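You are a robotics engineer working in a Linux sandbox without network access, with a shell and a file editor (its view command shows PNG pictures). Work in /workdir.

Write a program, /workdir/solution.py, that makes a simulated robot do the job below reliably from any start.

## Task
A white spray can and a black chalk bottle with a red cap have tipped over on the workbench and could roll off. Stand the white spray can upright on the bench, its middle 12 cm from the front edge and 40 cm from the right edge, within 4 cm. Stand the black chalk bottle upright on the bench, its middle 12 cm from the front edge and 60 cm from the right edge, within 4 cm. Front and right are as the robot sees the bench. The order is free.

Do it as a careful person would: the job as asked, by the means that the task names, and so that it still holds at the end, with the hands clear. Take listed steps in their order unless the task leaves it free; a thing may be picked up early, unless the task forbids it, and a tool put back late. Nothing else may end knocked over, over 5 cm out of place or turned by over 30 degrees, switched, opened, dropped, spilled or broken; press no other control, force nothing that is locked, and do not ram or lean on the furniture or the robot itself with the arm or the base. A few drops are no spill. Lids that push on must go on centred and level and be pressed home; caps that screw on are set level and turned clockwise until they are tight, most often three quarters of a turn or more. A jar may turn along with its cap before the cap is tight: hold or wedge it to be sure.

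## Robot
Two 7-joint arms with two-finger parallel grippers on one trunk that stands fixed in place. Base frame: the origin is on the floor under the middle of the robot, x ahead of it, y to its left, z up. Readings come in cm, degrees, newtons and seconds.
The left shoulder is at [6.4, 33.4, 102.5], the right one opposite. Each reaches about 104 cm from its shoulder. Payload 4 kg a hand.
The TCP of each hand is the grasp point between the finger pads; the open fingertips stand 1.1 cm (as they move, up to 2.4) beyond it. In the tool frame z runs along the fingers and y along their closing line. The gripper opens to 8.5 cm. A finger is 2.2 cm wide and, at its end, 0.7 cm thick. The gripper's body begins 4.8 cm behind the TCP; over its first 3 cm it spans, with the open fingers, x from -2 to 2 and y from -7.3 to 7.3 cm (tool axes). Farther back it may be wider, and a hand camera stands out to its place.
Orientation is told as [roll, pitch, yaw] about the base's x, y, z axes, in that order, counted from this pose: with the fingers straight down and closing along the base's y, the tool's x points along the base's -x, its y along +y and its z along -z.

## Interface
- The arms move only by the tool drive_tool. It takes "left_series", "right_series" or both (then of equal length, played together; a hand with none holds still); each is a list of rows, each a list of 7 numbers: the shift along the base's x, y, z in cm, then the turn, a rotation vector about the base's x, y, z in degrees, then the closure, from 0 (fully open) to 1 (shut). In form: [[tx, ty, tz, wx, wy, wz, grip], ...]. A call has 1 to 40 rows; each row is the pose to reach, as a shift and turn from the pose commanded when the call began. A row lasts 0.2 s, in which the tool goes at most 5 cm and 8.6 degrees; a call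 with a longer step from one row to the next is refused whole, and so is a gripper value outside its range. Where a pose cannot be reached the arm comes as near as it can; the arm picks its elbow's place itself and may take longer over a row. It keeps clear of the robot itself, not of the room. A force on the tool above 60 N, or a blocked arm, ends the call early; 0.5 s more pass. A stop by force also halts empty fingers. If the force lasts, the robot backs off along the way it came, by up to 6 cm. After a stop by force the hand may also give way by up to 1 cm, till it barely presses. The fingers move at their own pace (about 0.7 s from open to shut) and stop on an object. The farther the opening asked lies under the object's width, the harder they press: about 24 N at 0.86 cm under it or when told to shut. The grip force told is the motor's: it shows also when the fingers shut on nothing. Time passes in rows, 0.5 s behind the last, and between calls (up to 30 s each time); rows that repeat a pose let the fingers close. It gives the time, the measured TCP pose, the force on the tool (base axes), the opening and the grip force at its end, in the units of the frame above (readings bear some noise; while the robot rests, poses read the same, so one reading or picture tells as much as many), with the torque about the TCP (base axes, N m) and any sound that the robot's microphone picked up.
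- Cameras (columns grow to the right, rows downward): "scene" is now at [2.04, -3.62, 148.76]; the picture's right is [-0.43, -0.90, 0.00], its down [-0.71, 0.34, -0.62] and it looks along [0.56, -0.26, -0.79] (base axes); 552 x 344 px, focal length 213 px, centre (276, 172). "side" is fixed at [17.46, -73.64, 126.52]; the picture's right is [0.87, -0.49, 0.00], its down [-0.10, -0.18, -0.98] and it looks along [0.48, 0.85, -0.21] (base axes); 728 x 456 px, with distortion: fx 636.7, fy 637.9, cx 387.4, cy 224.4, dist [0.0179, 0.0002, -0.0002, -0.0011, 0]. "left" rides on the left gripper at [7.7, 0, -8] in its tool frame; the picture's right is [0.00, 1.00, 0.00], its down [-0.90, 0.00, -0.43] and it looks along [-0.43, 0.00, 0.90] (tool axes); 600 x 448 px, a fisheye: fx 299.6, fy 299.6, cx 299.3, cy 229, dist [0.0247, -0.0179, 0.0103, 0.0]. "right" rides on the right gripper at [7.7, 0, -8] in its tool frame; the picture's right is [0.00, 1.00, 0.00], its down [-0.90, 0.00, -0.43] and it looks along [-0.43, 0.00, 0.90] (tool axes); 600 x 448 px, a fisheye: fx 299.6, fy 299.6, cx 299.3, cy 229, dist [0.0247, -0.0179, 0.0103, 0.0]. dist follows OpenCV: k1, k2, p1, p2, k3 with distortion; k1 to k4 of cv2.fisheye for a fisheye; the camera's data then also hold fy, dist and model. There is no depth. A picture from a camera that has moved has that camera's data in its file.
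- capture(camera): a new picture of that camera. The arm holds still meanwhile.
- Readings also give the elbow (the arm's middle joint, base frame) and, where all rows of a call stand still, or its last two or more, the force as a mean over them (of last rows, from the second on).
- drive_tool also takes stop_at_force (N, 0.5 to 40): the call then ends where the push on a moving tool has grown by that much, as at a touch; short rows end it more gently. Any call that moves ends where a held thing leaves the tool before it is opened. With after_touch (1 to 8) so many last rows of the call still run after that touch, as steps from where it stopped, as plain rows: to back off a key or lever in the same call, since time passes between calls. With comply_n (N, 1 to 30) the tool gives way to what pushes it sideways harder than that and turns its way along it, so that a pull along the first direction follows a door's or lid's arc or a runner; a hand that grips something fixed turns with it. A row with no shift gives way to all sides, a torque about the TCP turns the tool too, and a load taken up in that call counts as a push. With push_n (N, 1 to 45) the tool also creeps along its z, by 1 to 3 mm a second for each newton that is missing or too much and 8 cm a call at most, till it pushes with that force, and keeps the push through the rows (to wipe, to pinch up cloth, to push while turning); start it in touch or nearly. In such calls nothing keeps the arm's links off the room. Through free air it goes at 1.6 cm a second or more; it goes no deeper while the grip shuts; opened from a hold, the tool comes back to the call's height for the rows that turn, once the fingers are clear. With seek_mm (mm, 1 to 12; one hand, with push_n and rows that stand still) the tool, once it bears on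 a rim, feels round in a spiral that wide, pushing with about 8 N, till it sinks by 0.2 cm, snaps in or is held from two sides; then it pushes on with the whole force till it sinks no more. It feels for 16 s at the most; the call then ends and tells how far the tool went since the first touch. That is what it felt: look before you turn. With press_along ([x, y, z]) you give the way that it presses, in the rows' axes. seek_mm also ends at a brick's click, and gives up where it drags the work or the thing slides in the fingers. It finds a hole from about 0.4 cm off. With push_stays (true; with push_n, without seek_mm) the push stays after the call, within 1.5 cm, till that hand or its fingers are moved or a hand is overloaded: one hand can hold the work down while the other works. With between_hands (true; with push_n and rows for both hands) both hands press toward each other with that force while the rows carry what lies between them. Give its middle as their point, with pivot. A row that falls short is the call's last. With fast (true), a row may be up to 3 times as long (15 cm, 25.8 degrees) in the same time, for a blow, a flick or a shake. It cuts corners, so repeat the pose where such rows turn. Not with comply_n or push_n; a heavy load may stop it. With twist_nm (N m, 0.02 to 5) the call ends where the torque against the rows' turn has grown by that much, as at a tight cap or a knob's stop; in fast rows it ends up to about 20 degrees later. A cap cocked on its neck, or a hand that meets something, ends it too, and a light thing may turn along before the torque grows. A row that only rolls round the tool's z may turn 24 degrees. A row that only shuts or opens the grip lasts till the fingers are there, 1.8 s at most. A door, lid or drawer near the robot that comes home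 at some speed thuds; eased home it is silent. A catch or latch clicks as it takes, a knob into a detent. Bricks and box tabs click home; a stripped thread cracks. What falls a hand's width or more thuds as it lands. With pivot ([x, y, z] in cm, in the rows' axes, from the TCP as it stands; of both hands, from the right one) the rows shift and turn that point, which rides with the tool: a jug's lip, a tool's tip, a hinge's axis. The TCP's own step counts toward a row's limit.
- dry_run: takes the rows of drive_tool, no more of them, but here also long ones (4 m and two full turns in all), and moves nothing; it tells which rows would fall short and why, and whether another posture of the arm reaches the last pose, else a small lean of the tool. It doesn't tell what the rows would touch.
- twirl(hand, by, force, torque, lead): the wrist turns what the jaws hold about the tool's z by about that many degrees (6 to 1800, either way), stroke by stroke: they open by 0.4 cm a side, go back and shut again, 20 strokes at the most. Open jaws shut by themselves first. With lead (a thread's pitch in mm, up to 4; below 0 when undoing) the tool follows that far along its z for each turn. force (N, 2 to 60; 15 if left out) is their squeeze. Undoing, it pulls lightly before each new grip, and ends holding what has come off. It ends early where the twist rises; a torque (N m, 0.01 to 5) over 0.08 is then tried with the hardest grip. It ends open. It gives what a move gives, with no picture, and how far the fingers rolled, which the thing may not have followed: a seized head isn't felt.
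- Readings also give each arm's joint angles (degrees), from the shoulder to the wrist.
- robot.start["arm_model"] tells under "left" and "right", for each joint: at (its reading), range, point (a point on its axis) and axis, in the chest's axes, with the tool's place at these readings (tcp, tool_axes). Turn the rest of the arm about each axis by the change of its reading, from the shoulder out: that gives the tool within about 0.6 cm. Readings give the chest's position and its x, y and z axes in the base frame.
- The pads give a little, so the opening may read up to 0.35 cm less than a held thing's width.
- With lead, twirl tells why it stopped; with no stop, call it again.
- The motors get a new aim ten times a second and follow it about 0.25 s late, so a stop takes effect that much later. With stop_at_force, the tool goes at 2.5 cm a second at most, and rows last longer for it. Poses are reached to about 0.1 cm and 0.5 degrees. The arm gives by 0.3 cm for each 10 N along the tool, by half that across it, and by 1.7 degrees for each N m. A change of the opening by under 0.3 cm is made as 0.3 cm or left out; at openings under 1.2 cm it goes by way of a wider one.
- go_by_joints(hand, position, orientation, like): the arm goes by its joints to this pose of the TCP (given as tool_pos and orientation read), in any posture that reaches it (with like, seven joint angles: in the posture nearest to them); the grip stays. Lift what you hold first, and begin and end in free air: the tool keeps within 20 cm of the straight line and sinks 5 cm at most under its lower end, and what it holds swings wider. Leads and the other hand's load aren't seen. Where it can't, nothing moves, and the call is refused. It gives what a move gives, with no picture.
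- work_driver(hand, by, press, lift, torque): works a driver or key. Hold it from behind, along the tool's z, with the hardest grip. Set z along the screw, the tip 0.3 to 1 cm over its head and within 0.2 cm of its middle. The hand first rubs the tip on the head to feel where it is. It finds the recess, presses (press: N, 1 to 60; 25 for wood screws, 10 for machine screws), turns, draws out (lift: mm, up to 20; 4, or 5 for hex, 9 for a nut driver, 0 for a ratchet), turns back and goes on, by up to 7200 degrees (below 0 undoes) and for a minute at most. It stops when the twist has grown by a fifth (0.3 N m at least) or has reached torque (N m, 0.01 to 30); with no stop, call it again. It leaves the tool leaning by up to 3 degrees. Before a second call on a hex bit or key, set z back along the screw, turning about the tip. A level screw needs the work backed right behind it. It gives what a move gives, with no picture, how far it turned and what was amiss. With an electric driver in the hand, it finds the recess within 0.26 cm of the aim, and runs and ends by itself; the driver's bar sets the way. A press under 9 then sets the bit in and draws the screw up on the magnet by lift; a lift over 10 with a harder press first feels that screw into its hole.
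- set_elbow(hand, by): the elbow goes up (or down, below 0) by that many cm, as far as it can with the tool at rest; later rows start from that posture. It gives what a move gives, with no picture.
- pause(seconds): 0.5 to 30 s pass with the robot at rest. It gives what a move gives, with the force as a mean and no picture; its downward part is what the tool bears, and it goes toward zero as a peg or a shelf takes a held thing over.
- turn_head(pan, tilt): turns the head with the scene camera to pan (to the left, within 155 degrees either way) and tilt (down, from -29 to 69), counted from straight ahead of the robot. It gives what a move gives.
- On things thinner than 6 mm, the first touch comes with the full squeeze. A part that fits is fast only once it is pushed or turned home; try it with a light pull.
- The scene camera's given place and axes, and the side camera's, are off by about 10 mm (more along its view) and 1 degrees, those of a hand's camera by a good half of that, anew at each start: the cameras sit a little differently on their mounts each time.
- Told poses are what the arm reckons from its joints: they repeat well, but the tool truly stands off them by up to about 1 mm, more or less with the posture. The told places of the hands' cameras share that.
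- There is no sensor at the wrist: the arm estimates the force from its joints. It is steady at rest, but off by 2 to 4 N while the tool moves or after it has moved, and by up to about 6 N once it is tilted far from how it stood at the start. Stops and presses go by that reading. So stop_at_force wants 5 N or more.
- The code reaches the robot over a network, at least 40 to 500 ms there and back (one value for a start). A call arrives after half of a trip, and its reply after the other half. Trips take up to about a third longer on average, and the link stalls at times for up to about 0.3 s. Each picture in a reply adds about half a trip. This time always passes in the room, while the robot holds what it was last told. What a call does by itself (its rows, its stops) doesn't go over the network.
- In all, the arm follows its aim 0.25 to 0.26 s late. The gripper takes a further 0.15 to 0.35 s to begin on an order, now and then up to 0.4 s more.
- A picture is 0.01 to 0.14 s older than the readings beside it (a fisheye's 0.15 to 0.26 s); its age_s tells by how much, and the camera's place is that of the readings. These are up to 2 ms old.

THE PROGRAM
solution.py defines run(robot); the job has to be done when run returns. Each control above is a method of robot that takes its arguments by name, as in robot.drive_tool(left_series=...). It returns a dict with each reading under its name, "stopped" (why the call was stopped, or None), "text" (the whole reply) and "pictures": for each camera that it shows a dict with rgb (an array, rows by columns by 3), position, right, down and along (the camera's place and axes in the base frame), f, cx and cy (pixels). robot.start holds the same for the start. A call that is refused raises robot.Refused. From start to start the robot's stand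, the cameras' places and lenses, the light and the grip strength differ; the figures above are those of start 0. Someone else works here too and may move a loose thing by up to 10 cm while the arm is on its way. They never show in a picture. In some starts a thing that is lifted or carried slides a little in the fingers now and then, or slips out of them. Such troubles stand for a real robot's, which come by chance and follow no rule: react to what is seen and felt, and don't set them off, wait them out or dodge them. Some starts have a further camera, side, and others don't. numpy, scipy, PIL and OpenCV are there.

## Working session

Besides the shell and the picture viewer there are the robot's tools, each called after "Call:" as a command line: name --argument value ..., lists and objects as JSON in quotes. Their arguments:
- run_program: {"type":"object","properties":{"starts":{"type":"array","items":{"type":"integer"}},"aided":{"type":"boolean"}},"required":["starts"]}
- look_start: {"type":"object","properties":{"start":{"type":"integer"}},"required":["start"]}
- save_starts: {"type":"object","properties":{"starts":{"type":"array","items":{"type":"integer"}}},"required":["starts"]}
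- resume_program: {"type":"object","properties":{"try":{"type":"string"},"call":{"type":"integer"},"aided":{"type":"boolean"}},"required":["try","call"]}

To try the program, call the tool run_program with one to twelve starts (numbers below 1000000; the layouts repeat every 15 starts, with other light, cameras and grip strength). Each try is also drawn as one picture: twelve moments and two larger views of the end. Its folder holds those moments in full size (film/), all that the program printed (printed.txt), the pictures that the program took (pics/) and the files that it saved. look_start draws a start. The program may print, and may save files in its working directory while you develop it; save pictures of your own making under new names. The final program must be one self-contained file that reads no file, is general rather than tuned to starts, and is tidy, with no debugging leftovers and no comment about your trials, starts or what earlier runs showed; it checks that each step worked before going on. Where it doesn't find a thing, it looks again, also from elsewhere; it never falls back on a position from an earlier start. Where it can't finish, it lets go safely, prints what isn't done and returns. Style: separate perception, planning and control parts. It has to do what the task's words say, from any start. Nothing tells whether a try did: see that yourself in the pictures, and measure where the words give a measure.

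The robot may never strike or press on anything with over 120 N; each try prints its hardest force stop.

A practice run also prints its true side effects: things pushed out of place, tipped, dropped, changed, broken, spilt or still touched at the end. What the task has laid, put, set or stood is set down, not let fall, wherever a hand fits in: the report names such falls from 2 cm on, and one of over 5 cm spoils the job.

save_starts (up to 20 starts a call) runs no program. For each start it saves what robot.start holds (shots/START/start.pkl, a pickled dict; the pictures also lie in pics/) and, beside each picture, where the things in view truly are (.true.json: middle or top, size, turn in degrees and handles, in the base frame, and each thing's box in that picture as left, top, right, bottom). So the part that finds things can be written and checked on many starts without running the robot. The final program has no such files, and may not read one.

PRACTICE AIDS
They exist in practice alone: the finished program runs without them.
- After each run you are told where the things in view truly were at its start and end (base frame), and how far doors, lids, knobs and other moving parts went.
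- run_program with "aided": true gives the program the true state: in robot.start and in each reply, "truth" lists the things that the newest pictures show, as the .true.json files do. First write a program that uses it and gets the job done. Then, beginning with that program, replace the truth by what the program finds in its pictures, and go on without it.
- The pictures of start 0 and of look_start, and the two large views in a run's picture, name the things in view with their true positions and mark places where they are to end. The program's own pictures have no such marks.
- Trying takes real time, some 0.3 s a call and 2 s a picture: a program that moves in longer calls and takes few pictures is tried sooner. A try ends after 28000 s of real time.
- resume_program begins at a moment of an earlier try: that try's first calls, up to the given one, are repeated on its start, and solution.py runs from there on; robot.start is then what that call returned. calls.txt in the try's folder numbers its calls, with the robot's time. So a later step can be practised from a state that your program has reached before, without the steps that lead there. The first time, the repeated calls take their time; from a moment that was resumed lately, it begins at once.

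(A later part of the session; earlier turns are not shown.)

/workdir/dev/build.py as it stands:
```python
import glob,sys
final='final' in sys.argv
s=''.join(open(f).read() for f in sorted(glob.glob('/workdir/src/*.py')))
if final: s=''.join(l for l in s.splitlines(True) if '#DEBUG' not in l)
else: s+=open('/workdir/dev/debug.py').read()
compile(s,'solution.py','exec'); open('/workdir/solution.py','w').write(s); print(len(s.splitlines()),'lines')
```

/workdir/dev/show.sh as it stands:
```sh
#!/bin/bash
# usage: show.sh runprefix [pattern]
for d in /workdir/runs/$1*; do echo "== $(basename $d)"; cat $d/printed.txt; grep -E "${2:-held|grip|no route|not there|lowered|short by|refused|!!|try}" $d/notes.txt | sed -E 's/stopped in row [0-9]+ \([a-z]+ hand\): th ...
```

```bash
cd /workdir && cat src/a_geometry.py src/b_gripper.py src/c6_scene.py dev/debug.py
```

```text
"""Stand the spray can and the chalk bottle upright at their places on the bench.

Parts: geometry, perception (cameras, bench, things), planning (arms, paths, grasps),
control (moves and grips) and the job that ties them together.
Lengths are in cm and angles in radians, in the robot's base frame, unless a name says otherwise.
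"""
import copy
import itertools
from dataclasses import dataclass, replace

import cv2
import numpy as np
from scipy import ndimage, optimize
from scipy.spatial.transform import Rotation, Slerp

# ======================================================================================
# Geometry
# ======================================================================================

HANDS = ("left", "right")
OTHER = {"left": "right", "right": "left"}
UP = np.array([0.0, 0.0, 1.0])
FINGERS_DOWN = np.diag([-1.0, 1.0, -1.0])


class Trouble(Exception):
    """A step did not work out; the message says which."""


def norm(v):
    return np.linalg.norm(v, axis=-1)


def unit(v):
    return v / np.maximum(norm(v), 1e-9)[..., None]


def dot(a, b):
    return (a * b).sum(-1)


def level(v):
    return v * np.array([1.0, 1.0, 0.0])


def heading(angle):
    return np.stack([np.cos(angle), np.sin(angle), np.zeros_like(angle)], -1)


def apply(rotation, v):
    return np.einsum("...ij,...j->...i", rotation, v)


def inverse(rotation):
    return np.swapaxes(rotation, -1, -2)


def turn(vector):
    """Rotation matrices for rotation vectors of any batch shape."""
    vector = np.asarray(vector, float)
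    return Rotation.from_rotvec(vector.reshape(-1, 3)).as_matrix().reshape(vector.shape + (3,))


def turn_vector(rotation):
    return Rotation.from_matrix(rotation.reshape(-1, 3, 3)).as_rotvec().reshape(rotation.shape[:-1])


def swing(a, b):
    """Rotation vector of the shortest turn from direction a to direction b."""
    normal = np.cross(a, b)
    return unit(normal) * np.arctan2(norm(normal), dot(a, b))[..., None]


def frame(z, x):
    """Axes (as columns) with the given z and with x as near to the given one as can be."""
    z = unit(np.asarray(z, float))
    x = unit(x - z * dot(x, z)[..., None])
    return np.stack(np.broadcast_arrays(x, np.cross(z, x), z), -1)


def ramp(values, low, high):
    return np.clip((values - low) / (high - low), 0, 1)


def shortfall(value, wanted):
    """The square of the share by which a value stays under what is wanted."""
    return np.maximum(1 - value / wanted, 0) ** 2


def combinations(*choices):
    """One array for each list of choices, together running through all combinations."""
    return np.array(list(itertools.product(*choices)), float).T


@dataclass
class Pose:
    """A position and axes, or a batch of them (a path is a batch too)."""
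    p: np.ndarray
    R: np.ndarray

    def __getitem__(self, index):
        return Pose(self.p[index], self.R[index])

    def __len__(self):
        return len(self.p)

    def shifted(self, by):
        p = self.p + by
        return Pose(p, np.broadcast_to(self.R, p.shape + (3,)))

    def backed(self, distance):
        return self.shifted(-self.R[..., 2] * np.asarray(distance)[..., None])

    def place(self, points):
        return self.p[..., None, :] + points @ inverse(self.R)

    def local(self, points):
        return (points - self.p[..., None, :]) @ self.R


@dataclass
class Batch:
    """Base of records whose fields are all arrays or poses with one entry for each candidate."""

    def __getitem__(self, index):
        return type(self)(*(field[index] for field in vars(self).values()))


def chain(*poses):
    """One path through single poses and paths."""
    return Pose(np.concatenate([pose.p.reshape(-1, 3) for pose in poses]),
                np.concatenate([pose.R.reshape(-1, 3, 3) for pose in poses]))


def path_lengths(paths, units):
    """The length of each step along paths, in units of a shift or of a turn, whichever is more."""
    turned = turn_vector(paths.R[..., 1:, :, :] @ inverse(paths.R[..., :-1, :, :]))
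    return np.maximum(norm(np.diff(paths.p, axis=-2)) / units[0], norm(turned) / units[1])


@dataclass(frozen=True)
class Shape:
    """A round thing: its body and its cap as (height over the base, radius) rings."""
    name: str
    body: tuple
    cap: tuple
    holds: tuple        # range of heights where the fingers may take it
    balance: float      # height of its centre of mass
    place: tuple        # where it is to stand: from the bench's front edge and from its right edge

    @property
    def radius(self):
        return max(radius for _, radius in self.body)

    @property
    def length(self):
        return self.cap[-1][0]

    def radius_at(self, height):
        return np.interp(height, *np.array(self.body + self.cap).T)

    def distance(self, height, radial):
        """Distance to the surface from points given in cylinder coordinates."""
        beside = radial - self.radius_at(height)
        beyond = np.maximum(-height, height - self.length)
        return np.hypot(np.maximum(beside, 0), np.maximum(beyond, 0)) + np.minimum(np.maximum(beside, beyond), 0)


CAN = Shape("white spray can", ((0.0, 3.1), (20.5, 3.1)), ((20.6, 3.05), (25.4, 3.05)), (7.0, 16.0), 10.8, (12.0, 40.0))
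BOTTLE = Shape("black chalk bottle", ((0.0, 2.2), (0.4, 2.55), (6.8, 2.55), (8.3, 1.45), (9.0, 1.3)),
               ((9.05, 1.5), (11.25, 1.5)), (2.8, 5.2), 4.2, (12.0, 60.0))
SHAPES = (CAN, BOTTLE)


@dataclass
class Thing:
    """A shape somewhere: the middle of its base and the direction from there to its cap."""
    shape: Shape
    base: np.ndarray
    axis: np.ndarray

    def at(self, height):
        return self.base + self.axis * np.asarray(height)[..., None]

    @property
    def middle(self):
        return self.at(self.shape.length / 2)

    @property
    def tilt(self):
        return np.arccos(np.clip(self.axis[..., 2], -1, 1))

    @property
    def lies(self):
        return abs(self.axis[2]) < 0.7

    def distance(self, points):
        offset = points - self.base
        height = dot(offset, self.axis)
        return self.shape.distance(height, norm(offset - self.axis * height[..., None]))

    def rings(self, profile, count=24):
        """Points round the rings of a profile, with the batch shape in front."""
        axes = frame(self.axis, np.array([0.6, 0.48, 0.64]))
        angle = np.linspace(0, 2 * np.pi, count, endpoint=False)
        points = np.concatenate([heading(angle) * radius + UP * height for height, radius in profile])
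        return Pose(self.base, axes).place(points)

    def skin(self, count=12):
        heights = np.linspace(0, self.shape.length, 9)
        return self.rings(zip(heights, self.shape.radius_at(heights)), count)

    def offset_from(self, other):
        """How far the end that has moved most is from where it is in the other pose."""
        ends = np.array([0.0, self.shape.length])
        return norm(self.at(ends) - other.at(ends)).max()

    def seen_from(self, pose):
        return Thing(self.shape, apply(inverse(pose.R), self.base - pose.p), apply(inverse(pose.R), self.axis))

    def carried_by(self, pose):
        return Thing(self.shape, pose.p + apply(pose.R, self.base), apply(pose.R, self.axis))


FULL_OPENING = 8.5
BALL_RADIUS = 5.0    # of the balls that stand for an arm's links and its hand
HAND_BALLS = np.array([[0, 0, -2.0], [0, 2.5, -8.0], [0, -2.5, -8.0], [6.0, 0, -11.0]])


def fingertip(opening):
    """How far the fingertips stand beyond the TCP; they swing forward as they close."""
    return np.sqrt(5.7 ** 2 - (opening / 2 - 0.55) ** 2) - 3.24


def gripper_parts(opening):
    """Convex parts of the hand as sets of points in the tool frame: the two fingers first."""
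    def box(x, y, z):
        return combinations(x, y, z).T

    def drum(radius, heights):
        return np.concatenate([heading(np.arange(10) * np.pi / 5) * radius + UP * z for z in heights])

    gap, tip = opening / 2, fingertip(opening)
    finger = np.concatenate([box((-1.1, 0, 1.1), (gap, gap + 0.7), (tip,)),
                             box((-1.0, 1.0), (gap, gap + 1.4), (tip - 0.6, tip - 2.2, tip - 3.9))])
    links = box((-1.9, 1.9), (gap, gap + 3.0), (tip - 4.7, tip - 8.0, tip - 11.0))
    mirror = np.array([1, -1, 1])
    return [finger, finger * mirror, links, links * mirror,
            box((-2.0, 0, 2.0), (-3.0, -1.5, 0, 1.5, 3.0), (-4.8, -7.0, -9.0)),     # palm
            drum(3.9, (-9.0, -13.0, -17.0, -21.0)),                                 # flange
            box((6.7, 10.1), (-1.4, 0, 1.4), (-7.8, -11.4)),                        # camera
            box((-6.0, -3.8), (-1.5, 0, 1.5), (-7.2, -11.8)),                       # connector
            box((3.8, 7.6), (-5.0, 0, 5.0), (-14.0, -16.6))]                        # wrist module



class Scene:
    """What is known of the bench and the things on it, all from this run's pictures."""

    def __init__(self, views):
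        self.top, self.errors = calibrate(views)
        for view in views:
            view.correct(self.errors[view.camera], 0.3)
            view.balance(self.top)
        self.wood = {camera: np.median([view.wood for view in views if view.camera == camera], 0) for camera in self.errors}
        self.corner = find_corner(views, self.top)
        if self.corner is None:
            raise Trouble("the bench's front right corner is not in sight")
        self.things = {}
        for shape in SHAPES:
            self.search(shape, views)
        self.relief = Relief(self.top)
        self.relief.survey([view.without(self.known()) for view in views], self.corner)

    def known(self, but=None):
        return [thing for shape, thing in self.things.items() if thing and shape is not but]

    def adopt(self, view):
        view.correct(self.errors[view.camera], 0.3)
        view.balance(self.top, self.wood[view.camera])
        return view

    def goal(self, shape):
        return Thing(shape, self.corner.p + self.corner.R @ (*shape.place, 0.0), UP)

    def is_in_place(self, shape):
        thing = self.things[shape]
        return bool(thing) and thing.tilt < 0.12 and norm(thing.middle - self.goal(shape).middle) < 3.2

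    def height_of(self, thing):
        return thing.skin()[:, 2].min() - self.top

    def settle(self, thing):
        """Expect a thing that was let go to rest on the bench right under where it was."""
        self.things[thing.shape] = resting(thing, self.top)

    def search(self, shape, views):
        """Look for a thing on all of the bench that the arms can reach."""
        low = self.corner.p
        self.things[shape] = find_thing(shape, views, self.top, low, low + (62, 150, 0), self.known(shape))

    def locate(self, shape, views, near):
        """Look for a thing round a point, in close views; these also map the clutter next to it."""
        thing = self.things[shape] = find_thing(shape, views, self.top, near - 26, near + 26, self.known(shape))
        if thing and norm(level(thing.middle - near)) < 6.0:
            self.relief.refine([view.without(self.known()) for view in views], thing, self.corner)
            return True
        return False


import pickle, time
np.set_printoptions(precision=2, suppress=True, linewidth=170)
LOG = dict(log=[], truth={}, notes=[])
def start_log(job):
    LOG['log'].clear(); LOG['truth'].clear(); LOG['notes'].clear()
    LOG['job'] = job; LOG['start'] = {k: v for k, v in job.hands.robot.start.items() if k != 'pictures'}
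    def picture(camera):
        c = job.hands.robot.capture(camera=camera)
        LOG['now'] = c.get('truth') or []
        LOG['truth'].update({t['name']: t for t in LOG['now']})
        return c['pictures'][camera]
    job.hands.picture = picture
    LOG['drives'] = []; drive0 = job.hands.drive
    def drive(hand, rows, **o):
        q0, p0 = job.hands.joints(hand), job.hands.pose(hand)
        st = drive0(hand, rows, **o)
        LOG['drives'].append(dict(hand=hand, q0=q0, p=p0.p, R=p0.R, rows=np.array(rows), q1=job.hands.joints(hand), stopped=st, text=job.hands.readings['text']))
        if st and 'as much as was asked' not in st or 'out of reach' in job.hands.readings['text'] or 'sound' in job.hands.readings['text']: note('!!', st, [l for l in job.hands.readings['text'].splitlines() if 'reach' in l or 'sound' in l])
        return st
    job.hands.drive = drive
def record(job, view):
    LOG['log'].append(dict(camera=view.camera, picture=view.picture, truth=LOG['now'], solids=view.solids, holder=job.holder, held=job.held and (job.held.shape.name, job.held.base, job.held.axis),
                           readings={k: v for k, v in job.hands.readings.items() if k != 'pictures'}))
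def note(*a):
    line = f"{LOG['job'].hands.readings['time_s']:.0f}s v{len(LOG['log']) - 1} " + ' '.join(map(str, a))
    LOG['notes'].append(line); open('notes.txt', 'a').write(line + '\n')
def true_thing(shape, tr=None):
    tr = tr or LOG['truth']
    n, c, h = ('fly spray can', 'fly spray cap', 11.8) if shape is CAN else ('chalk bottle', 'chalk bottle cap', 5.35)
    if n not in tr: return None
    t = tr[n]; y, tilt = np.radians([t['yaw'], t['tilt']])
    a = np.array([-np.sin(y) * np.sin(tilt), np.cos(y) * np.sin(tilt), np.cos(tilt)])
    if c in tr:
        d = np.array(tr[c]['centre']) - t['centre']
        if abs(norm(d) - (11.2 if shape is CAN else 4.8)) < 0.4 and unit(d) @ a < 0.9995: a = unit(unit(level(d)) * np.sin(tilt) + UP * np.cos(tilt))
    return Thing(shape, np.array(t['centre']) - a * h, a)
def versus(thing):
    if thing is None: return 'None'
    s = f"{thing.shape.name.split()[-1]} {thing.middle.round(1)} {thing.axis.round(2)}"
    t = true_thing(thing.shape)
    if t is not None: s += f" err {(thing.middle - t.middle).round(2)} {np.degrees(norm(swing(thing.axis, t.axis))):.1f}deg"
    h = LOG['job'].holder
    if t is not None and h:
        r = t.seen_from(LOG['job'].hands.pose(h)); s += f" inhand {r.at(r.shape.balance).round(1)} {np.degrees(np.arcsin(r.axis[1:])).round(1)}"
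    return s
def describe(m, th):
    z = m.grasp.R[:, 2]; r = unit(-z + th.axis * (z @ th.axis)); e = m.carry[-1]
    return f"{m.hand} c{m.cost:.1f} t{np.degrees(np.arcsin(-z@th.axis)):.0f} phi{np.degrees(np.arcsin(r@np.cross(UP,th.axis))):.0f} cam{np.sign(m.grasp.R[:,0]@th.axis):.0f} s{(m.grasp.p-th.base)@th.axis:.1f} b{(m.grasp.p-th.base)@r:.1f} o{m.opening:.1f} endz{e.R[:,2].round(2)} tgt{m.target.middle.round(0)}{m.target.axis.round(1)}"
def save_log():
    sc = LOG['job'].scene
    pickle.dump(dict(start=LOG['start'], log=LOG['log'], drives=LOG['drives'], cal=sc and (sc.top, sc.errors, sc.wood), corner=sc and (sc.corner.p, sc.corner.R), heights=sc and sc.relief.heights), open('log.pkl', 'wb'))
```

```bash
cd /workdir && cat src/c1_camera.py src/c2_calib.py src/c4_sweep.py src/c4b_edges.py src/c4c_relief.py
```

```text
# ======================================================================================
# Perception
# ======================================================================================

class Lens:
    """Maps between a camera's own axes and its pixels; `clear` marks the pixels that show the room."""

    def __init__(self, picture):
        self.focal = np.array([picture["f"], picture.get("fy", picture["f"])])
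        self.centre = np.array([picture["cx"], picture["cy"]])
        self.size = np.array(picture["rgb"].shape[1::-1])
        self.slants = np.linspace(0, 1.45, 400)
        if picture.get("model") == "fisheye":
            self.radii = self.slants * np.polyval([*picture["dist"][::-1], 1.0], self.slants ** 2)
            widest = 1.0
        else:
            self.radii, widest = np.tan(self.slants), 1.4
        self.all_rays = self.rays(np.stack(np.meshgrid(*map(np.arange, self.size)), -1)).astype(np.float32)
        self.clear = self.all_rays[..., 2] > np.cos(widest)

    def pixels(self, points):
        aside = np.maximum(np.hypot(points[..., 0], points[..., 1]), 1e-9)
        radius = np.interp(np.arctan2(aside, points[..., 2]), self.slants, self.radii)
        return points[..., :2] * (radius / aside)[..., None] * self.focal + self.centre

    def rays(self, pixels):
        flat = (pixels - self.centre) / self.focal
        slant = np.interp(norm(flat), self.radii, self.slants)[..., None]
        return np.concatenate([unit(flat) * np.sin(slant), np.cos(slant)], -1)

    def sees(self, points):
        pixels = np.rint(self.pixels(points)).astype(int)
        inside = np.clip(pixels, 1, self.size - 2)
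        return (pixels == inside).all(-1) & self.clear[inside[..., 1], inside[..., 0]]

    def block(self, solids, margin):
        """Mark as hidden what lies behind convex solids, each given as points in the camera's axes."""
        hidden = np.zeros(self.clear.shape, np.uint8)
        spikes = np.concatenate([np.eye(3), -np.eye(3)]) * margin
        for points in solids:
            points = (points[:, None] + spikes).reshape(-1, 3)
            points = points[points[:, 2] > 0.3]
            if len(points) > 2:
                cv2.fillConvexPoly(hidden, cv2.convexHull(self.pixels(points).astype(np.int32)), 1)
        self.clear = self.clear & (hidden == 0)


class View:
    """One picture with the pose it was taken from and the robot's own solids at that time."""

    def __init__(self, camera, picture, solids):
        self.camera, self.picture, self.solids = camera, picture, solids
        self.rgb = cv2.GaussianBlur(picture["rgb"].astype(np.float32), (0, 0), 0.7)
        axes = np.column_stack([picture["right"], picture["down"], picture["along"]])
        self.told = Pose(np.array(picture["position"], float), Rotation.from_matrix(axes).as_matrix())
        self.correct(np.zeros(6), 0.9)

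    def moved(self, error):
        """The camera's pose if its mount is off by this shift and turn (in its own axes)."""
        return Pose(self.told.p + self.told.R @ error[:3], self.told.R @ turn(error[3:]))

    def correct(self, error, margin):
        self.pose, self.lens = self.moved(error), Lens(self.picture)
        self.lens.block([self.pose.local(points) for points in self.solids], margin)

    def pixels(self, points):
        return self.lens.pixels((points - self.pose.p) @ self.pose.R)

    def sees(self, points):
        return self.lens.sees((points - self.pose.p) @ self.pose.R)

    def sample(self, image, points):
        """Values of an image of this view at a 2-d array of points, and where they are seen."""
        pixels = self.pixels(points).astype(np.float32)
        seen = cv2.remap(self.lens.clear.view(np.uint8), pixels, None, cv2.INTER_NEAREST)
        return cv2.remap(image, pixels, None, cv2.INTER_LINEAR, borderMode=cv2.BORDER_REPLICATE), seen > 0

    def without(self, things):
        """The same view, but blind to the pixels that show these things."""
        view = copy.copy(self)
        view.lens = copy.copy(self.lens)
        for thing in things:
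            gaps = ray_gaps(thing, self.pose.p, self.lens.all_rays @ self.pose.R.T)
            view.lens.clear = view.lens.clear & (np.minimum(*gaps) > 0.25)
        return view

    def balance(self, top, wood=None):
        """Log colours relative to the bench's wood, which fills most of the view near the camera."""
        logs = np.log(self.rgb + 8)
        ahead = np.r_[max(self.pose.p[0], 60.0), self.pose.p[1]]
        values, seen = self.sample(logs, flat_grid(ahead - (15, 40), ahead + (15, 40), 1.0, top))
        if wood is not None:
            seen &= np.ptp(values - wood, axis=-1) < 0.15
            values, seen = np.concatenate([values[seen], np.tile(wood, (30, 1))]), slice(None)
        self.wood = np.median(values[seen], 0)
        self.colours = (logs - self.wood).astype(np.float32)

def flat_grid(low, high, cell, height):
    """Points of a level grid; rows run along x and columns along y."""
    x, y = np.meshgrid(np.arange(low[0], high[0], cell), np.arange(low[1], high[1], cell), indexing="ij")
    return np.stack([x, y, np.full_like(x, height)], -1)


def blur(image, sigma):
    return cv2.GaussianBlur(image, (0, 0), sigma)


def texture(rgb, seen, sigma):
    """Local contrast of the brightness, free of exposure and soft shadows."""
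    bright = np.log(rgb @ np.float32([0.2, 0.4, 0.4]) + 12)
    weight = seen.astype(np.float32)
    cover = blur(weight, sigma) + 1e-4
    detail = (bright - blur(bright * weight, sigma) / cover) * weight
    return detail / np.sqrt(blur(detail ** 2, sigma) / cover + 0.006 ** 2)


def match_marks(views):
    """Marks seen in two views, as rows of (view, view) and of (ray, ray) in the cameras' axes."""
    finder, found = cv2.SIFT_create(2500, contrastThreshold=0.02, edgeThreshold=15), []
    for view in views:
        eye = view.pose.p
        grid = flat_grid(eye - 62, eye + 62, 0.2, eye[2] - 45)
        rgb, seen = view.sample(view.rgb, grid)
        image = np.clip(128 + 45 * texture(rgb, seen, 8), 0, 255).astype(np.uint8)
        marks, traits = finder.detectAndCompute(image, cv2.erode(seen.view(np.uint8), np.ones((13, 13))))
        places = grid[0, 0] + np.array([[m.pt[1] - 0.25, m.pt[0] - 0.25, 0] for m in marks]).reshape(-1, 3) * 0.2
        found.append((unit(places - eye) @ view.pose.R, np.radians([m.angle for m in marks]), traits))
    pairs, rays = [], []
    for (i, (rays_i, angles_i, traits_i)), (j, (rays_j, angles_j, traits_j)) in itertools.combinations(enumerate(found), 2):
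        if min(len(rays_i), len(rays_j)) < 2 or not 5 < norm(views[i].pose.p - views[j].pose.p) < 60:
            continue
        for best, second in cv2.BFMatcher().knnMatch(traits_i, traits_j, k=2):
            aligned = np.cos(angles_i[best.queryIdx] - angles_j[best.trainIdx]) > 0.95
            if aligned and best.distance < 0.8 * second.distance:
                pairs.append((i, j))
                rays.append((rays_i[best.queryIdx], rays_j[best.trainIdx]))
    return np.array(pairs, int).reshape(-1, 2), np.array(rays).reshape(-1, 2, 3)


def calibrate(views):
    """The bench's height and each camera's mount error, from marks on the bench that views share."""
    cameras = sorted({view.camera for view in views})
    pairs, rays = match_marks(views)

    def mismatch(unknown, use):
        errors = dict(zip(cameras, unknown[1:].reshape(-1, 6)))
        poses = chain(*(view.moved(errors[view.camera]) for view in views))[pairs[use]]
        lines = apply(poses.R, rays[use])
        hits = poses.p + lines * ((unknown[0] - poses.p[..., 2]) / lines[..., 2])[..., None]
        return (hits[:, 0] - hits[:, 1])[:, :2]

    told = np.zeros(6 * len(cameras))
    heights = np.arange(45.0, min(view.pose.p[2] for view in views) - 15, 0.5)
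    votes = [(norm(mismatch(np.r_[height, told], slice(None))) < 1.2).sum() for height in heights]
    unknown = np.r_[heights[np.argmax(votes)], told]
    spread = np.tile([0.6] * 3 + [0.012] * 3, len(cameras))
    for limit in (2.5, 1.0, 0.4, 0.25):
        use = norm(mismatch(unknown, slice(None))) < limit
        if use.sum() < 40:
            raise Trouble("the bench top is not in sight")
        unknown = optimize.least_squares(
            lambda u: np.r_[mismatch(u, use).ravel(), 0.1 * u[1:] / spread], unknown, loss="cauchy", f_scale=limit / 3).x
    note('cal',len(pairs),use.sum(),norm(mismatch(unknown,use)).mean().round(3)) #DEBUG
    return unknown[0], dict(zip(cameras, unknown[1:].reshape(-1, 6)))


def agreement(views, layers, grid, window):
    """How the views agree on a surface at the grid: correlation, colour, colour spread and number of views."""
    count, total, squares = (np.zeros(grid.shape[:2] + (4,), np.float32) for _ in range(3))
    for view, layer in zip(views, layers):
        values, seen = view.sample(layer, grid)
        values *= seen[..., None]
        count += seen[..., None]
        total += values
        squares += values ** 2
    others = np.maximum(count - 1, 0)
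    shared = blur(((total ** 2 - squares) / np.maximum(count, 1))[..., 0], window)
    whole = blur((others * squares / np.maximum(count, 1))[..., 0], window)
    variance = (squares - total ** 2 / np.maximum(count, 1)) / np.maximum(others, 1)
    colour = (total / np.maximum(count, 1))[..., 1:]
    return shared / (whole + 0.05), colour, np.sqrt(np.maximum(variance[..., 1:], 0).mean(-1)), count[..., 0]


def matching_layers(view):
    return np.dstack([texture(view.rgb, view.lens.clear, 4), view.colours])


def smooth_costs(costs, step_cost, jump_cost):
    """Semi-global smoothing of a cost volume (rows by columns by heights)."""
    total = np.zeros_like(costs)
    for axis, direction in itertools.product((0, 1), (1, -1)):
        lines, sums = (np.moveaxis(volume, axis, 0)[::direction] for volume in (costs, total))
        run = np.zeros_like(lines[0])
        for line, out in zip(lines, sums):
            run -= run.min(-1, keepdims=True)
            run = line + np.minimum(np.minimum(run, ndimage.minimum_filter1d(run, 3) + step_cost), jump_cost)
            out += run
    return total


def sweep_heights(views, grid, highest):
    """Height of the surface over each point of a grid on the bench."""
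    layers = [matching_layers(view) for view in views]
    heights = np.arange(0, highest, 0.4, dtype=np.float32)
    costs = []
    for height in heights:
        correlation, colour, spread, count = agreement(views, layers, grid + UP * height, 1.6)
        not_wood = ramp(np.maximum(np.ptp(colour, axis=-1), -0.3 * colour[..., 1]), 0.15, 0.35)
        support = np.maximum(ramp(correlation, 0.1, 0.9), 0.6 * not_wood) * blur(ramp(spread, 0.3, 0.05), 0.8)
        trust = ramp(count, 1, 4)
        costs.append(trust * (1 - support) + (1 - trust) * 0.75 + 0.006 * height)
    best = smooth_costs(np.stack(costs, -1).astype(np.float32), 0.3, 1.8).argmin(-1)
    return cv2.medianBlur(heights[best], 5)


def find_corner(views, top):
    """The bench's front right corner, with x to the back and y to the left along its edges; or None."""
    layers, cell = [matching_layers(view) for view in views], 0.25
    grid = flat_grid((15, -120), (95, 20), cell, top)
    correlation, _, _, count = agreement(views, layers, grid, 2.5)
    evidence = np.where(count >= 3, np.clip(correlation - 0.4, -0.3, 0.3), 0).astype(np.float32)

    def strip(corner, low, high):
        """Evidence for the bench top in a rectangle given in the corner's axes."""
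        points = corner.place(flat_grid(low, high, cell, 0.0))
        return cv2.remap(evidence, ((points - grid[0, 0]) / cell)[..., 1::-1].astype(np.float32), None, cv2.INTER_LINEAR)

    def best_corner(angle):
        middle = Pose(grid.mean((0, 1)), turn(UP * angle))
        behind = strip(middle, (-40, -70), (40, 70))[::-1, ::-1].cumsum(0).cumsum(1)[::-1, ::-1]
        score = behind[:-80] - 0.8 * behind[80:]
        row, column = np.unravel_index(score.argmax(), score.shape)
        return score[row, column], middle.shifted(middle.R @ (row * cell - 40, column * cell - 70, 0))

    corner = max(map(best_corner, np.radians(np.arange(-25, 25.1, 0.5))), key=lambda entry: entry[0])[1]
    if (strip(corner, (1, 1), (12, 30)).mean() < 0.1 or strip(corner, (-6, 0), (-1, 30)).mean() > -0.1
            or strip(corner, (0, -6), (12, -1)).mean() > -0.1):
        return None

    def sharpest(corner, axis, length):
        """The greatest change of colour across an edge near to where it is expected, and the corner moved there."""
        across, along = np.meshgrid(np.arange(-1.5, 2.0, 0.1), np.arange(1.0, length, 0.5), indexing="ij")
        points = corner.p + across[..., None] * corner.R[:, axis] + along[..., None] * corner.R[:, 1 - axis]
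        colours, seen = map(np.array, zip(*(view.sample(view.colours, points) for view in views)))
        steps = norm((np.diff(colours, axis=1) * seen.all(1)[:, None, :, None]).sum((0, 2)))
        return steps.max(), corner.shifted(corner.R[:, axis] * (across[steps.argmax(), 0] + 0.05))

    trials = [Pose(corner.p + corner.R[:, 0] * 35 * angle, turn(UP * angle) @ corner.R)
              for angle in np.radians(np.arange(-3.5, 3.6, 0.2))]
    corner = max((sharpest(trial, 0, 70.0) for trial in trials), key=lambda entry: entry[0])[1]
    return sharpest(corner, 1, 12.0)[1]


class Relief:
    """Height map of the bench and of the clutter on it, without the things to be stood up."""
    CELL = 0.25
    RADII = (0.0, 0.25, 0.5, 0.75, 1.0, 1.5, 2.0, 3.0, 4.5, 6.5, 9.0)

    def __init__(self, top):
        self.top = top
        self.grid = flat_grid((15, -110), (130, 110), self.CELL, top)
        self.heights = np.zeros(self.grid.shape[:2], np.float32)
        self.refresh()

    def disc(self, radius):
        return cv2.getStructuringElement(cv2.MORPH_ELLIPSE, (2 * round(radius / self.CELL) + 1,) * 2)

    def refresh(self):
        self.grown, self.shrunk = (np.stack([change(self.heights, self.disc(radius)) for radius in self.RADII], -1)
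                                   for change in (cv2.dilate, cv2.erode))

    def cells(self, points):
        index = np.rint((points[..., :2] - self.grid[0, 0, :2]) / self.CELL).astype(int)
        return tuple(np.moveaxis(np.clip(index, 0, np.array(self.heights.shape) - 1), -1, 0))

    def survey(self, views, corner):
        """Map the whole bench coarsely. Tall clutter may overhang, so it is taken as taller and wider."""
        heights = sweep_heights(views, self.grid[::2, ::2], 28.0).repeat(2, 0).repeat(2, 1)
        heights *= (corner.local(self.grid)[..., :2] > 1.5).all(-1)
        tall = cv2.dilate(cv2.erode(np.uint8(heights > 9), self.disc(2.0)), self.disc(6.0))
        self.heights = np.maximum(heights, 26.0 * tall).astype(np.float32)
        self.refresh()

    def refine(self, views, thing, corner):
        """Map the low clutter next to a thing finely."""
        (top_row, bottom_row), (left, right) = self.cells(thing.middle + np.array([[-22.0], [22.0]]))
        patch = np.s_[top_row:bottom_row, left:right]
        grid, old = self.grid[patch], self.heights[patch]
        new = sweep_heights(views, grid, 9.0) * (corner.local(grid)[..., :2] > 1.5).all(-1)
        self.heights[patch] = np.where((thing.distance(grid) < 7.0) & (old < 20.0), new, old)
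        self.refresh()

    def clearance(self, points):
        """Distance from each point to the surface, negative under it."""
        def distance(rises):
            return np.sqrt((np.maximum(rises, 0) ** 2 + np.float32(self.RADII) ** 2).min(-1))

        heights = (points[..., 2:] - self.top).astype(np.float32)
        room = np.minimum(distance(heights - self.grown[self.cells(points)]), 11.0)
        under = room == 0
        room[under] = -distance(self.shrunk[self.cells(points[under])] - heights[under])
        return room - np.sign(room) * self.CELL / 2

    def headroom(self, points):
        """How high each point is over the highest clutter within 2 cm of it."""
        return points[..., 2] - self.top - self.grown[..., self.RADII.index(2.0)][self.cells(points)]
```

```bash
cd /workdir && cat src/c5_things.py
```

```text
def likeness(view, shape):
    """For each pixel, how much it looks like any part of the shape, and like its cap."""
    red, green, blue = np.moveaxis(view.colours, -1, 0)
    if shape is CAN:
        pale = ramp(blue - red, 0.11, 0.28) * ramp(np.maximum(green, blue), -0.8, -0.45)
        return np.dstack([pale, pale])
    black = ramp(blue - red + 0.11 * ramp(green, -0.9, -1.3), 0.06, 0.2) * ramp(green, 0.0, -0.35)
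    cap = ramp(red - green, 0.3, 0.52)
    return np.dstack([np.maximum(black, cap), cap])


def ray_gaps(thing, eyes, rays):
    """By how much rays pass the thing's body and its cap; negative where they hit."""
    offset = eyes - thing.base
    height, climb = dot(offset, thing.axis), dot(rays, thing.axis)
    climb = np.where(np.abs(climb) < 1e-4, 1e-4, climb)
    aside, drift = offset - height[..., None] * thing.axis, rays - climb[..., None] * thing.axis
    square, cross, pace = dot(aside, aside), dot(aside, drift), dot(drift, drift) + 1e-9

    def radial(distance):
        distance = np.maximum(distance, 0)
        return np.sqrt(np.maximum(square + 2 * cross * distance + pace * distance ** 2, 0))

    nearest = np.maximum(-cross / pace, 0)
    passing, gaps = height + climb * nearest, []
    for profile in (thing.shape.body, thing.shape.cap):
        heights, radii = np.array(profile).T
        gap = np.maximum(radial(nearest) - np.interp(passing, heights, radii),
                         np.maximum(heights[0] - passing, passing - heights[-1]))
        for ring, radius in profile:
            gap = np.minimum(gap, radial((ring - height) / climb) - radius)
        gaps.append(gap)
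    return gaps


def silhouette(thing, eyes, rays, softness):
    """Soft masks of the whole thing and of the visible part of its cap."""
    body, cap = (ramp(gap, softness, -softness) for gap in ray_gaps(thing, eyes, rays))
    cap_in_front = dot(rays, thing.axis) < 0
    return np.minimum(body + cap, 1), np.where(cap_in_front, cap, cap * (1 - body))


def pixels_near(thing, views, band, others=()):
    """A sample of the pixels on the thing and in a band round it: eyes, rays, likenesses and those of the backdrop."""
    samples = []
    for view in views:
        rays, looks = view.lens.all_rays @ view.pose.R.T, likeness(view, thing.shape)
        gaps, clear = np.minimum(*ray_gaps(thing, view.pose.p, rays)), view.lens.clear.copy()
        for other in others:
            if norm(other.middle - view.pose.p) < norm(thing.middle - view.pose.p):
                near = clear & (gaps < 2 * band)
                clear[near] = np.minimum(*ray_gaps(other, view.pose.p, rays[near])) > 0.4
        ring = np.float32(clear & (gaps > 0.7 * band) & (gaps < 2 * band))
        reach = 0.7 * band * view.lens.focal[0] / norm(thing.middle - view.pose.p)
        backdrop = blur(np.float32(looks[..., 0]) * ring, reach) / (blur(ring, reach) + 1e-3)
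        index = np.random.default_rng(0).permutation(np.flatnonzero(clear & (gaps < band)))[:3000]
        samples.append((np.tile(view.pose.p, (len(index), 1)), rays.reshape(-1, 3)[index],
                        looks.reshape(-1, 2)[index], backdrop.ravel()[index]))
    return [np.concatenate(column) for column in zip(*samples)]


def fit_thing(guess, views, leeway, axes=np.eye(3), others=()):
    """The pose near the guess whose outline fits the pictures best, and a match from 0 to 1.

    leeway: the shifts and turns to expect along and about the given axes.
    """
    def posed(change):
        axis = turn(axes @ change[3:]) @ guess.axis
        return Thing(guess.shape, guess.middle + axes @ change[:3] - axis * guess.shape.length / 2, axis)

    def misfit(scaled):
        whole, cap = silhouette(posed(scaled * leeway), eyes, rays, softness)
        parts = [whole + (1 - whole) * backdrop - looks[:, 0]] + ([cap - looks[:, 1]] if guess.shape is BOTTLE else [])
        return np.concatenate(parts + [1.5 * scaled])

    scaled = np.zeros(6)
    for band, softness in ((3.0, 0.9), (1.2, 0.2)):
        eyes, rays, looks, backdrop = pixels_near(posed(scaled * leeway), views, band, others)
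        if len(rays) < 150:
            return guess, 0.0
        scaled = optimize.least_squares(misfit, scaled, max_nfev=25, xtol=1e-4, ftol=1e-5).x
    thing = posed(scaled * leeway)
    whole, cap = silhouette(thing, eyes, rays, softness)

    def mean(values, weights):
        return (values @ weights + 0.6 * 20) / (weights.sum() + 20)

    fill = min(mean(looks[:, 0], whole), mean(looks[:, 1], cap) + 0.1)
    return thing, float(fill - looks[:, 0] @ (1 - whole) / ((1 - whole).sum() + 20))


def cap_contrast(thing, views):
    """How much darker the can's cap end is than its base end; negative if it is taken the wrong way round."""
    contrasts = []
    for view in views:
        toward = frame(thing.axis, view.pose.p - thing.middle)
        height, angle = np.meshgrid(np.linspace(1.2, 4.2, 10), np.linspace(-0.8, 0.8, 12))
        patch = thing.at(height) + heading(angle) @ toward.T * thing.shape.radius
        ends = [view.sample(view.colours, patch + thing.axis * shift) for shift in (0, thing.shape.length - 5.4)]
        if all(seen.mean() > 0.7 for _, seen in ends):
            contrasts.append(np.subtract(*(np.percentile(colours[seen].mean(-1), 65) for colours, seen in ends)))
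    return np.mean(contrasts) if contrasts else 0.0


def spot_candidates(shape, views, top, low, high, count):
    """The likeliest poses of the shape, lying or standing, between two corners on the bench."""
    cell, likes, layers = 0.5, [likeness(view, shape) for view in views], {}
    grid = flat_grid(low, high, cell, top)

    def layer(height):
        if height not in layers:
            values, seen = map(np.array, zip(*(v.sample(like, grid + UP * height) for v, like in zip(views, likes))))
            layers[height] = blur((values * seen[..., None]).sum(0) / (seen.sum(0)[..., None] + 0.3), 0.7)
        return layers[height]

    def mean_at(points, part):
        total = 0
        for x, y, z in points:
            total += cv2.warpAffine(layer(round(z, 1))[..., part], np.float32([[1, 0, -y / cell], [0, 1, -x / cell]]),
                                    grid.shape[1::-1], flags=cv2.INTER_NEAREST)
        return total / len(points)

    def rows(heights, radii, angles):
        return np.array([(r * np.cos(a), r * np.sin(a), h) for h, r in zip(heights, radii) for a in angles])

    along, found = np.linspace(0.8, shape.length - 0.8, 8), []
    for axis in [*heading(np.arange(36) * np.pi / 18), UP]:
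        standing = bool(axis[2] > 0.5)
        base = UP * 0.0 if standing else UP * shape.radius - axis * shape.length / 2
        pose = Pose(base, frame(axis, np.array([1.0, 0, 0]) if standing else np.cross(UP, axis)))
        angles = np.arange(4) * np.pi / 2 if standing else (0, np.pi)
        around = rows(along, shape.radius_at(along) + 2.0, angles)
        ends = np.array([[0, 0, -2.5], [0, 0, shape.length + 2.5]])[standing:]
        score = (np.minimum(mean_at(pose.place(rows(along, shape.radius_at(along) * 0.6, angles)), 0),
                            mean_at(pose.place(rows([shape.length - 1.1], [0.5], angles)), 1) + 0.1)
                 - 0.5 * mean_at(pose.place(around), 0) - 0.2 * mean_at(pose.place(ends), 0))
        for _ in range(count):
            row, column = np.unravel_index(score.argmax(), score.shape)
            found.append((score[row, column], Thing(shape, grid[row, column] + base, axis)))
            score[max(row - 12, 0):row + 13, max(column - 12, 0):column + 13] = -1
    best = []
    for score, thing in sorted(found, key=lambda entry: -entry[0]):
        if score > 0.2 and all(norm(thing.middle - other.middle) > 4.0 for other in best):
            best.append(thing)
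    return best[:count]


FREE_LEEWAY = np.array([3.0, 3.0, 0.8, 0.12, 0.12, 0.5])
RESTING_LEEWAY = np.array([2.0, 2.0, 0.005, 0.001, 0.001, 0.3])
HELD_LEEWAY = np.array([1.0, 0.05, 1.0, 0.01, 0.25, 0.01])


def resting(thing, top):
    """The nearest pose in which the thing lies or stands flat on the bench."""
    axis, height = (unit(level(thing.axis)), thing.shape.radius) if thing.lies else (UP, thing.shape.length / 2)
    return Thing(thing.shape, level(thing.middle) + UP * (top + height) - axis * thing.shape.length / 2, axis)


def find_thing(shape, views, top, low, high, others=()):
    """The shape's pose between two corners on the bench, or None."""
    fits = [fit_thing(guess, views, FREE_LEEWAY, others=others)
            for guess in spot_candidates(shape, views, top, low, high, 3)]
    note('   fits',[(t.middle.round(1),round(m,2)) for t,m in fits]) #DEBUG
    thing, match = max(fits, key=lambda fit: fit[1], default=(None, 0.0))
    if match < 0.58:
        return None
    if resting(thing, top).offset_from(thing) < 1.5:
        thing = fit_thing(resting(thing, top), views, RESTING_LEEWAY, others=others)[0]
    if shape is CAN: note('   cap',round(cap_contrast(thing, views),3)) #DEBUG
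    if shape is CAN and cap_contrast(thing, views) < 0:
        return Thing(shape, thing.at(shape.length), -thing.axis)
    return thing
```

```bash
cd /workdir && python dev/build.py && ls runs | tail -8
```

```text
1692 lines
008_start8
009_start10
009_start11
009_start8
009_start9
010_start0
010_start1
010_start2
```

Call:
run_program --starts '[8,9,10,3]' --aided true

```text
start 8: the program ran to its end; ended at 368 s after 137 calls; force stops 0; side effects: none; picture: runs/011_start8/film.png
truly, at the start (base frame, cm): fly spray can middle [77.3, -0.7, 91.1], turned 39.0 degrees; assembly bench top [92.0, 35.0, 88.0], turned 90.0 degrees; chalk bottle middle [85.2, 13.5, 90.5], turned -159.0 degrees; floor offcut middle [64.0, 22.0, 88.9], turned 90.0 degrees; fly spray cap middle [70.3, 8.0, 91.1], turned 39.0 degrees; waste elbow middle [74.5, 22.5, 90.3], turned 89.0 degrees
truly, at the end (base frame, cm): fly spray can middle [59.0, -24.6, 99.8], turned 92.0 degrees; assembly bench top [92.0, 35.0, 88.0], turned 90.0 degrees; chalk bottle middle [59.0, -4.8, 93.3], turned 115.0 degrees; fly spray cap middle [59.0, -24.6, 110.9], turned 92.0 degrees
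truly, parts that move: dowel slides from 0 (shut) to 14 (open) mm: 0 at the start, 0 to 0 on the way, 0 at the end; bench impact driver chuck turns from 0 (shut) to 360 (open) degrees: -0 at the start, -0 to -0 on the way, -0 at the end; bench impact driver trigger slides from 0 (shut) to 7 (open) mm: -0 at the start, -0 to -0 on the way, -0 at the end; bench impact driver direction switch slides from -4 (shut) to 4 (open) mm: 4 at the start, 4 to 4 on the way, 4 at the end; bench drill chuck turns from 0 (shut) to 360 (open) degrees: -0 at the start, -0 to -0 on the way, -0 at the end; bench drill direction switch slides from -4 (shut) to 4 (open) mm: 4 at the start, 4 to 4 on the way, 4 at the end; bench drill trigger slides from 0 (shut) to 7 (open) mm: -0 at the start, -0 to -0 on the way, -0 at the end; first old screw head turns from 0 (shut) to 360 (open) degrees: -0 at the start, -0 to -0 on the way, -0 at the end

start 9: the program ran to its end; ended at 435 s after 165 calls; force stops 0; side effects: floor offcut was pushed out of place; picture: runs/011_start9/film.png
truly, at the start (base frame, cm): fly spray can middle [77.3, 4.3, 91.1], turned 39.0 degrees; assembly bench top [92.0, 40.0, 88.0], turned 90.0 degrees; chalk bottle middle [85.2, 18.5, 90.5], turned -159.0 degrees; floor offcut middle [64.0, 27.0, 88.9], turned 90.0 degrees; fly spray cap middle [70.3, 13.0, 91.1], turned 39.0 degrees; waste elbow middle [74.5, 27.5, 90.3], turned 89.0 degrees
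truly, at the end (base frame, cm): fly spray can middle [58.0, -20.5, 99.8], turned 103.0 degrees; assembly bench top [92.0, 40.0, 88.0], turned 90.0 degrees; chalk bottle middle [58.9, 0.3, 93.3], turned 117.0 degrees; fly spray cap middle [58.0, -20.5, 110.9], turned 103.0 degrees
truly, parts that move: dowel slides from 0 (shut) to 14 (open) mm: 0 at the start, 0 to 0 on the way, 0 at the end; bench impact driver chuck turns from 0 (shut) to 360 (open) degrees: -0 at the start, -0 to -0 on the way, -0 at the end; bench drill chuck turns from 0 (shut) to 360 (open) degrees: -0 at the start, -0 to -0 on the way, -0 at the end; bench drill direction switch slides from -4 (shut) to 4 (open) mm: 4 at the start, 4 to 4 on the way, 4 at the end; bench drill trigger slides from 0 (shut) to 7 (open) mm: -0 at the start, -0 to -0 on the way, -0 at the end; second old screw head turns from 0 (shut) to 360 (open) degrees: -0 at the start, -0 to -0 on the way, -0 at the end; first old screw head turns from 0 (shut) to 360 (open) degrees: -0 at the start, -0 to -0 on the way, -0 at the end; front right screw slides from 0 (shut) to 22 (open) mm: 0 at the start, 0 to 0 on the way, 0 at the end
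Setback: carrying the white spray can ended early: stopped in row 5 (right hand): the held thing left the tool; the commanded pose is now the measured one.

start 10: the program ran to its end; ended at 385 s after 137 calls; force stops 0; side effects: none; picture: runs/011_start10/film.png
truly, at the start (base frame, cm): fly spray can middle [77.3, -0.7, 91.1], turned 39.0 degrees; assembly bench top [92.0, 35.0, 88.0], turned 90.0 degrees; chalk bottle middle [85.2, 13.4, 90.5], turned -159.0 degrees; floor offcut middle [70.0, -20.0, 88.9], turned 90.0 degrees; floor offcut middle [64.0, 22.0, 88.9], turned 90.0 degrees; fly spray cap middle [70.3, 8.0, 91.1], turned 39.0 degrees
truly, at the end (base frame, cm): fly spray can middle [58.9, -24.9, 99.8], turned 73.0 degrees; assembly bench top [92.0, 35.0, 88.0], turned 90.0 degrees; chalk bottle middle [59.0, -4.8, 93.3], turned 109.0 degrees; fly spray cap middle [58.9, -24.9, 110.9], turned 73.0 degrees
truly, parts that move: dowel slides from 0 (shut) to 14 (open) mm: 0 at the start, 0 to 0 on the way, 0 at the end; bench impact driver chuck turns from 0 (shut) to 360 (open) degrees: -0 at the start, -0 to -0 on the way, -0 at the end; bench impact driver trigger slides from 0 (shut) to 7 (open) mm: -0 at the start, -0 to -0 on the way, -0 at the end; bench impact driver direction switch slides from -4 (shut) to 4 (open) mm: 4 at the start, 4 to 4 on the way, 4 at the end; bench drill chuck turns from 0 (shut) to 360 (open) degrees: -0 at the start, -0 to -0 on the way, -0 at the end; bench drill direction switch slides from -4 (shut) to 4 (open) mm: 4 at the start, 4 to 4 on the way, 4 at the end; bench drill trigger slides from 0 (shut) to 7 (open) mm: -0 at the start, -0 to -0 on the way, -0 at the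 end; first old screw head turns from 0 (shut) to 360 (open) degrees: -0 at the start, -0 to -0 on the way, -0 at the end

start 3: the program ran to its end; ended at 405 s after 146 calls; force stops 0; side effects: none; picture: runs/011_start3/film.png
truly, at the start (base frame, cm): fly spray can middle [72.3, -5.7, 91.1], turned 39.0 degrees; assembly bench top [87.0, 30.0, 88.0], turned 90.0 degrees; chalk bottle middle [80.2, 8.5, 90.5], turned -159.0 degrees; floor offcut middle [59.0, 17.0, 88.9], turned 90.0 degrees; fly spray cap middle [65.3, 3.0, 91.1], turned 39.0 degrees; waste elbow middle [69.5, 17.5, 90.3], turned 89.0 degrees; floor offcut middle [65.0, -25.0, 88.9], turned 90.0 degrees
truly, at the end (base frame, cm): fly spray can middle [54.2, -30.0, 99.8], turned 73.0 degrees; assembly bench top [87.0, 30.0, 88.0], turned 90.0 degrees; chalk bottle middle [54.8, -11.3, 93.3], turned 120.0 degrees; fly spray cap middle [54.2, -30.0, 110.9], turned 73.0 degrees
truly, parts that move: dowel slides from 0 (shut) to 14 (open) mm: 0 at the start, 0 to 0 on the way, 0 at the end; bench impact driver chuck turns from 0 (shut) to 360 (open) degrees: -0 at the start, -0 to -0 on the way, -0 at the end; bench impact driver trigger slides from 0 (shut) to 7 (open) mm: -0 at the start, -0 to -0 on the way, -0 at the end; bench impact driver direction switch slides from -4 (shut) to 4 (open) mm: 4 at the start, 4 to 4 on the way, 4 at the end; bench drill chuck turns from 0 (shut) to 360 (open) degrees: -0 at the start, -0 to -0 on the way, -0 at the end; bench drill trigger slides from 0 (shut) to 7 (open) mm: -0 at the start, -0 to -0 on the way, -0 at the end; first old screw head turns from 0 (shut) to 360 (open) degrees: -0 at the start, -0 to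 -0 on the way, -0 at the end; second old screw head turns from 0 (shut) to 360 (open) degrees: -0 at the start, -0 to -0 on the way, -0 at the end
```

```bash
cd /workdir; dev/show.sh 011_start9 "held|grip|no route|not there|lowered|carried|refused|!!|try|inspected|confirm" 230
```

```text
== 011_start9
Setback: carrying the white spray can ended early: stopped in row 5 (right hand): the held thing left the tool; the commanded pose is now the measured one.
92s v14 inspected can [76.8 5.1 91.1] [-0.63 0.78 -0.] err [0.06 0.13 -0.02] 0.2deg
102s v14 try right c4.7 t15 phi21 cam1 s11.5 b1.1 o8.4 endz[0.2 0.94 -0.26] tgt[59. -20. 101.][0. 0. 1.]
109s v15 confirm 0.63 0.36 can [77.1 5.1 91.1] [-0.62 0.78 -0.] err [0.39 0.05 -0.02] 0.4deg
116s v16 confirm 0.83 0.48 can [77.1 5.4 91.1] [-0.62 0.78 -0.] err [0.36 0.35 -0.02] 0.7deg inhand [-0.5 -0.1 1.2] [-0.2 -14.9]
119s v16 gripped 6.08
121s v16 !! stopped in row 5 (right hand): the held thing left the tool; the commanded pose is now the measured one []
121s v16 carried stopped in row 5 (right hand): the held thing left the tool; the commanded pose is now the measured one False [23. 58. -34. 38. 47. 75. 75.]
143s v21 inspected can [76.2 4.9 91.1] [-0.6 0.8 -0.] err [0.12 0.03 -0.02] 0.0deg
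153s v21 try right c4.4 t15 phi21 cam1 s9.2 b1.1 o8.4 endz[-0.02 0.97 -0.26] tgt[59. -20. 101.][0. 0. 1.]
160s v22 confirm 0.72 0.4 can [76.1 5.3 91.1] [-0.6 0.8 -0.] err [0.04 0.4 -0.02] 0.2deg
167s v23 confirm 0.64 0.29 can [76.3 5. 91.1] [-0.59 0.8 -0.] err [0.27 0.12 -0.02] 0.5deg inhand [1.8 -0.1 0.6] [0. -15.2]
170s v23 gripped 6.08
176s v23 carried None True [-49. 74. -72. 78. -9. 64. 98.]
181s v24 held 0.86 slid 0.39 6.08 can [59.1 -19.8 103.2] [-0.02 0. 1.] err [-0.03 0.11 0.07] 1.0deg inhand [2. 0.1 0.5] [0.1 -15.1]
185s v24 lowered touch [0.07 -0.02 1.01] [-0.4, -0.3, -1.9]
185s v25 held 0.9 slid 0.13 6.08 can [59.2 -19.9 100.8] [-0.02 0. 1.] err [-0.02 0.02 0.05] 1.3deg inhand [2. 0.1 0.5] [0.1 -15.]
210s v29 inspected can [59.3 -19.9 100.7] [-0. -0. 1.] err [0.06 -0. -0.02] 0.1deg
235s v34 inspected bottle [85.3 18.2 90.5] [0.33 -0.94 -0.] err [0.03 -0.05 0.03] 1.4deg
246s v34 try left c8.8 t-8 phi-21 cam1 s2.8 b1.1 o7.3 endz[-0.03 -0.21 -0.98] tgt[60. 0. 91.][-0.9 -0.5 0.]
280s v35 confirm 0.89 0.27 bottle [85.1 18.3 90.5] [0.32 -0.95 -0.] err [-0.18 0.06 0.03] 2.0deg
287s v36 confirm 0.87 0.21 bottle [85.2 18.3 90.5] [0.33 -0.94 -0.] err [-0.12 0.1 0.03] 1.5deg inhand [1.3 0. 1.3] [-1.2 7.8]
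290s v36 gripped 4.97
295s v36 carried None True [8. 55. -43. 51. 23. 77. 112.]
302s v37 held 0.89 slid 3.66 4.91 bottle [60.5 0.1 91.9] [-0.74 -0.52 -0.42] err [0.1 0.11 0.46] 4.0deg inhand [1.2 -0. 2.3] [0.2 29.2]
306s v37 carried None True [0. 63. -45. 44. 6. 86. 94.]
306s v38 held 0.87 slid 0.17 4.91 bottle [60.1 0.2 92.6] [-0.5 -0.87 0.] err [0.19 0.17 0.36] 3.8deg inhand [1.1 0. 2.2] [-0.6 28.8]
309s v38 lowered touch [0.03 -0.02 1.81] [0.6, 0.4, 1.2]
309s v39 held 0.79 slid 0.27 4.91 bottle [60.1 0.2 91.2] [-0.5 -0.86 0.02] err [0.23 0.11 0.27] 2.7deg inhand [1.1 0.1 2.3] [-0.7 28.7]
339s v44 inspected bottle [59.8 -0. 90.5] [-0.5 -0.87 0.] err [-0.09 -0.1 -0.38] 4.0deg
351s v44 try left c2.2 t30 phi-7 cam1 s4.6 b0.7 o7.3 endz[0.22 -0.84 -0.5] tgt[59. 0. 94.][0. 0. 1.]
361s v45 confirm 0.89 0.88 bottle [60.3 0.6 90.5] [-0.51 -0.86 0.] err [0.47 0.56 -0.38] 4.1deg
368s v46 confirm 0.72 0.93 bottle [60.2 0.8 90.5] [-0.48 -0.88 0.] err [0.37 0.71 -0.38] 4.1deg inhand [-0.2 -0.1 0.6] [-0.9 -34.1]
370s v46 gripped 4.97
375s v46 carried None True [-30. 62. -70. 106. 45. 5. 21.]
380s v47 held 0.66 slid 0.89 4.97 bottle [58.8 1. 95.5] [-0.01 0. 1.] err [-0.12 0.44 -0.18] 2.8deg inhand [-0.3 0. 0.6] [-0. -33.]
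384s v47 lowered touch [0.01 -0.06 0.87] [-0.6, 1.2, 3.8]
384s v48 held 0.77 slid 0.16 4.97 bottle [58.8 0.8 93.4] [-0.02 -0.01 1.] err [-0.09 0.33 -0.28] 3.3deg inhand [-0.3 -0. 0.6] [0.4 -33.]
406s v52 inspected bottle [58.8 0.2 93.6] [-0. 0. 1.] err [-0.12 -0.07 0.03] 0.0deg
428s v56 inspected can [58.1 -20.5 100.7] [-0. -0. 1.] err [0.09 0.03 -0.02] 0.0deg
```

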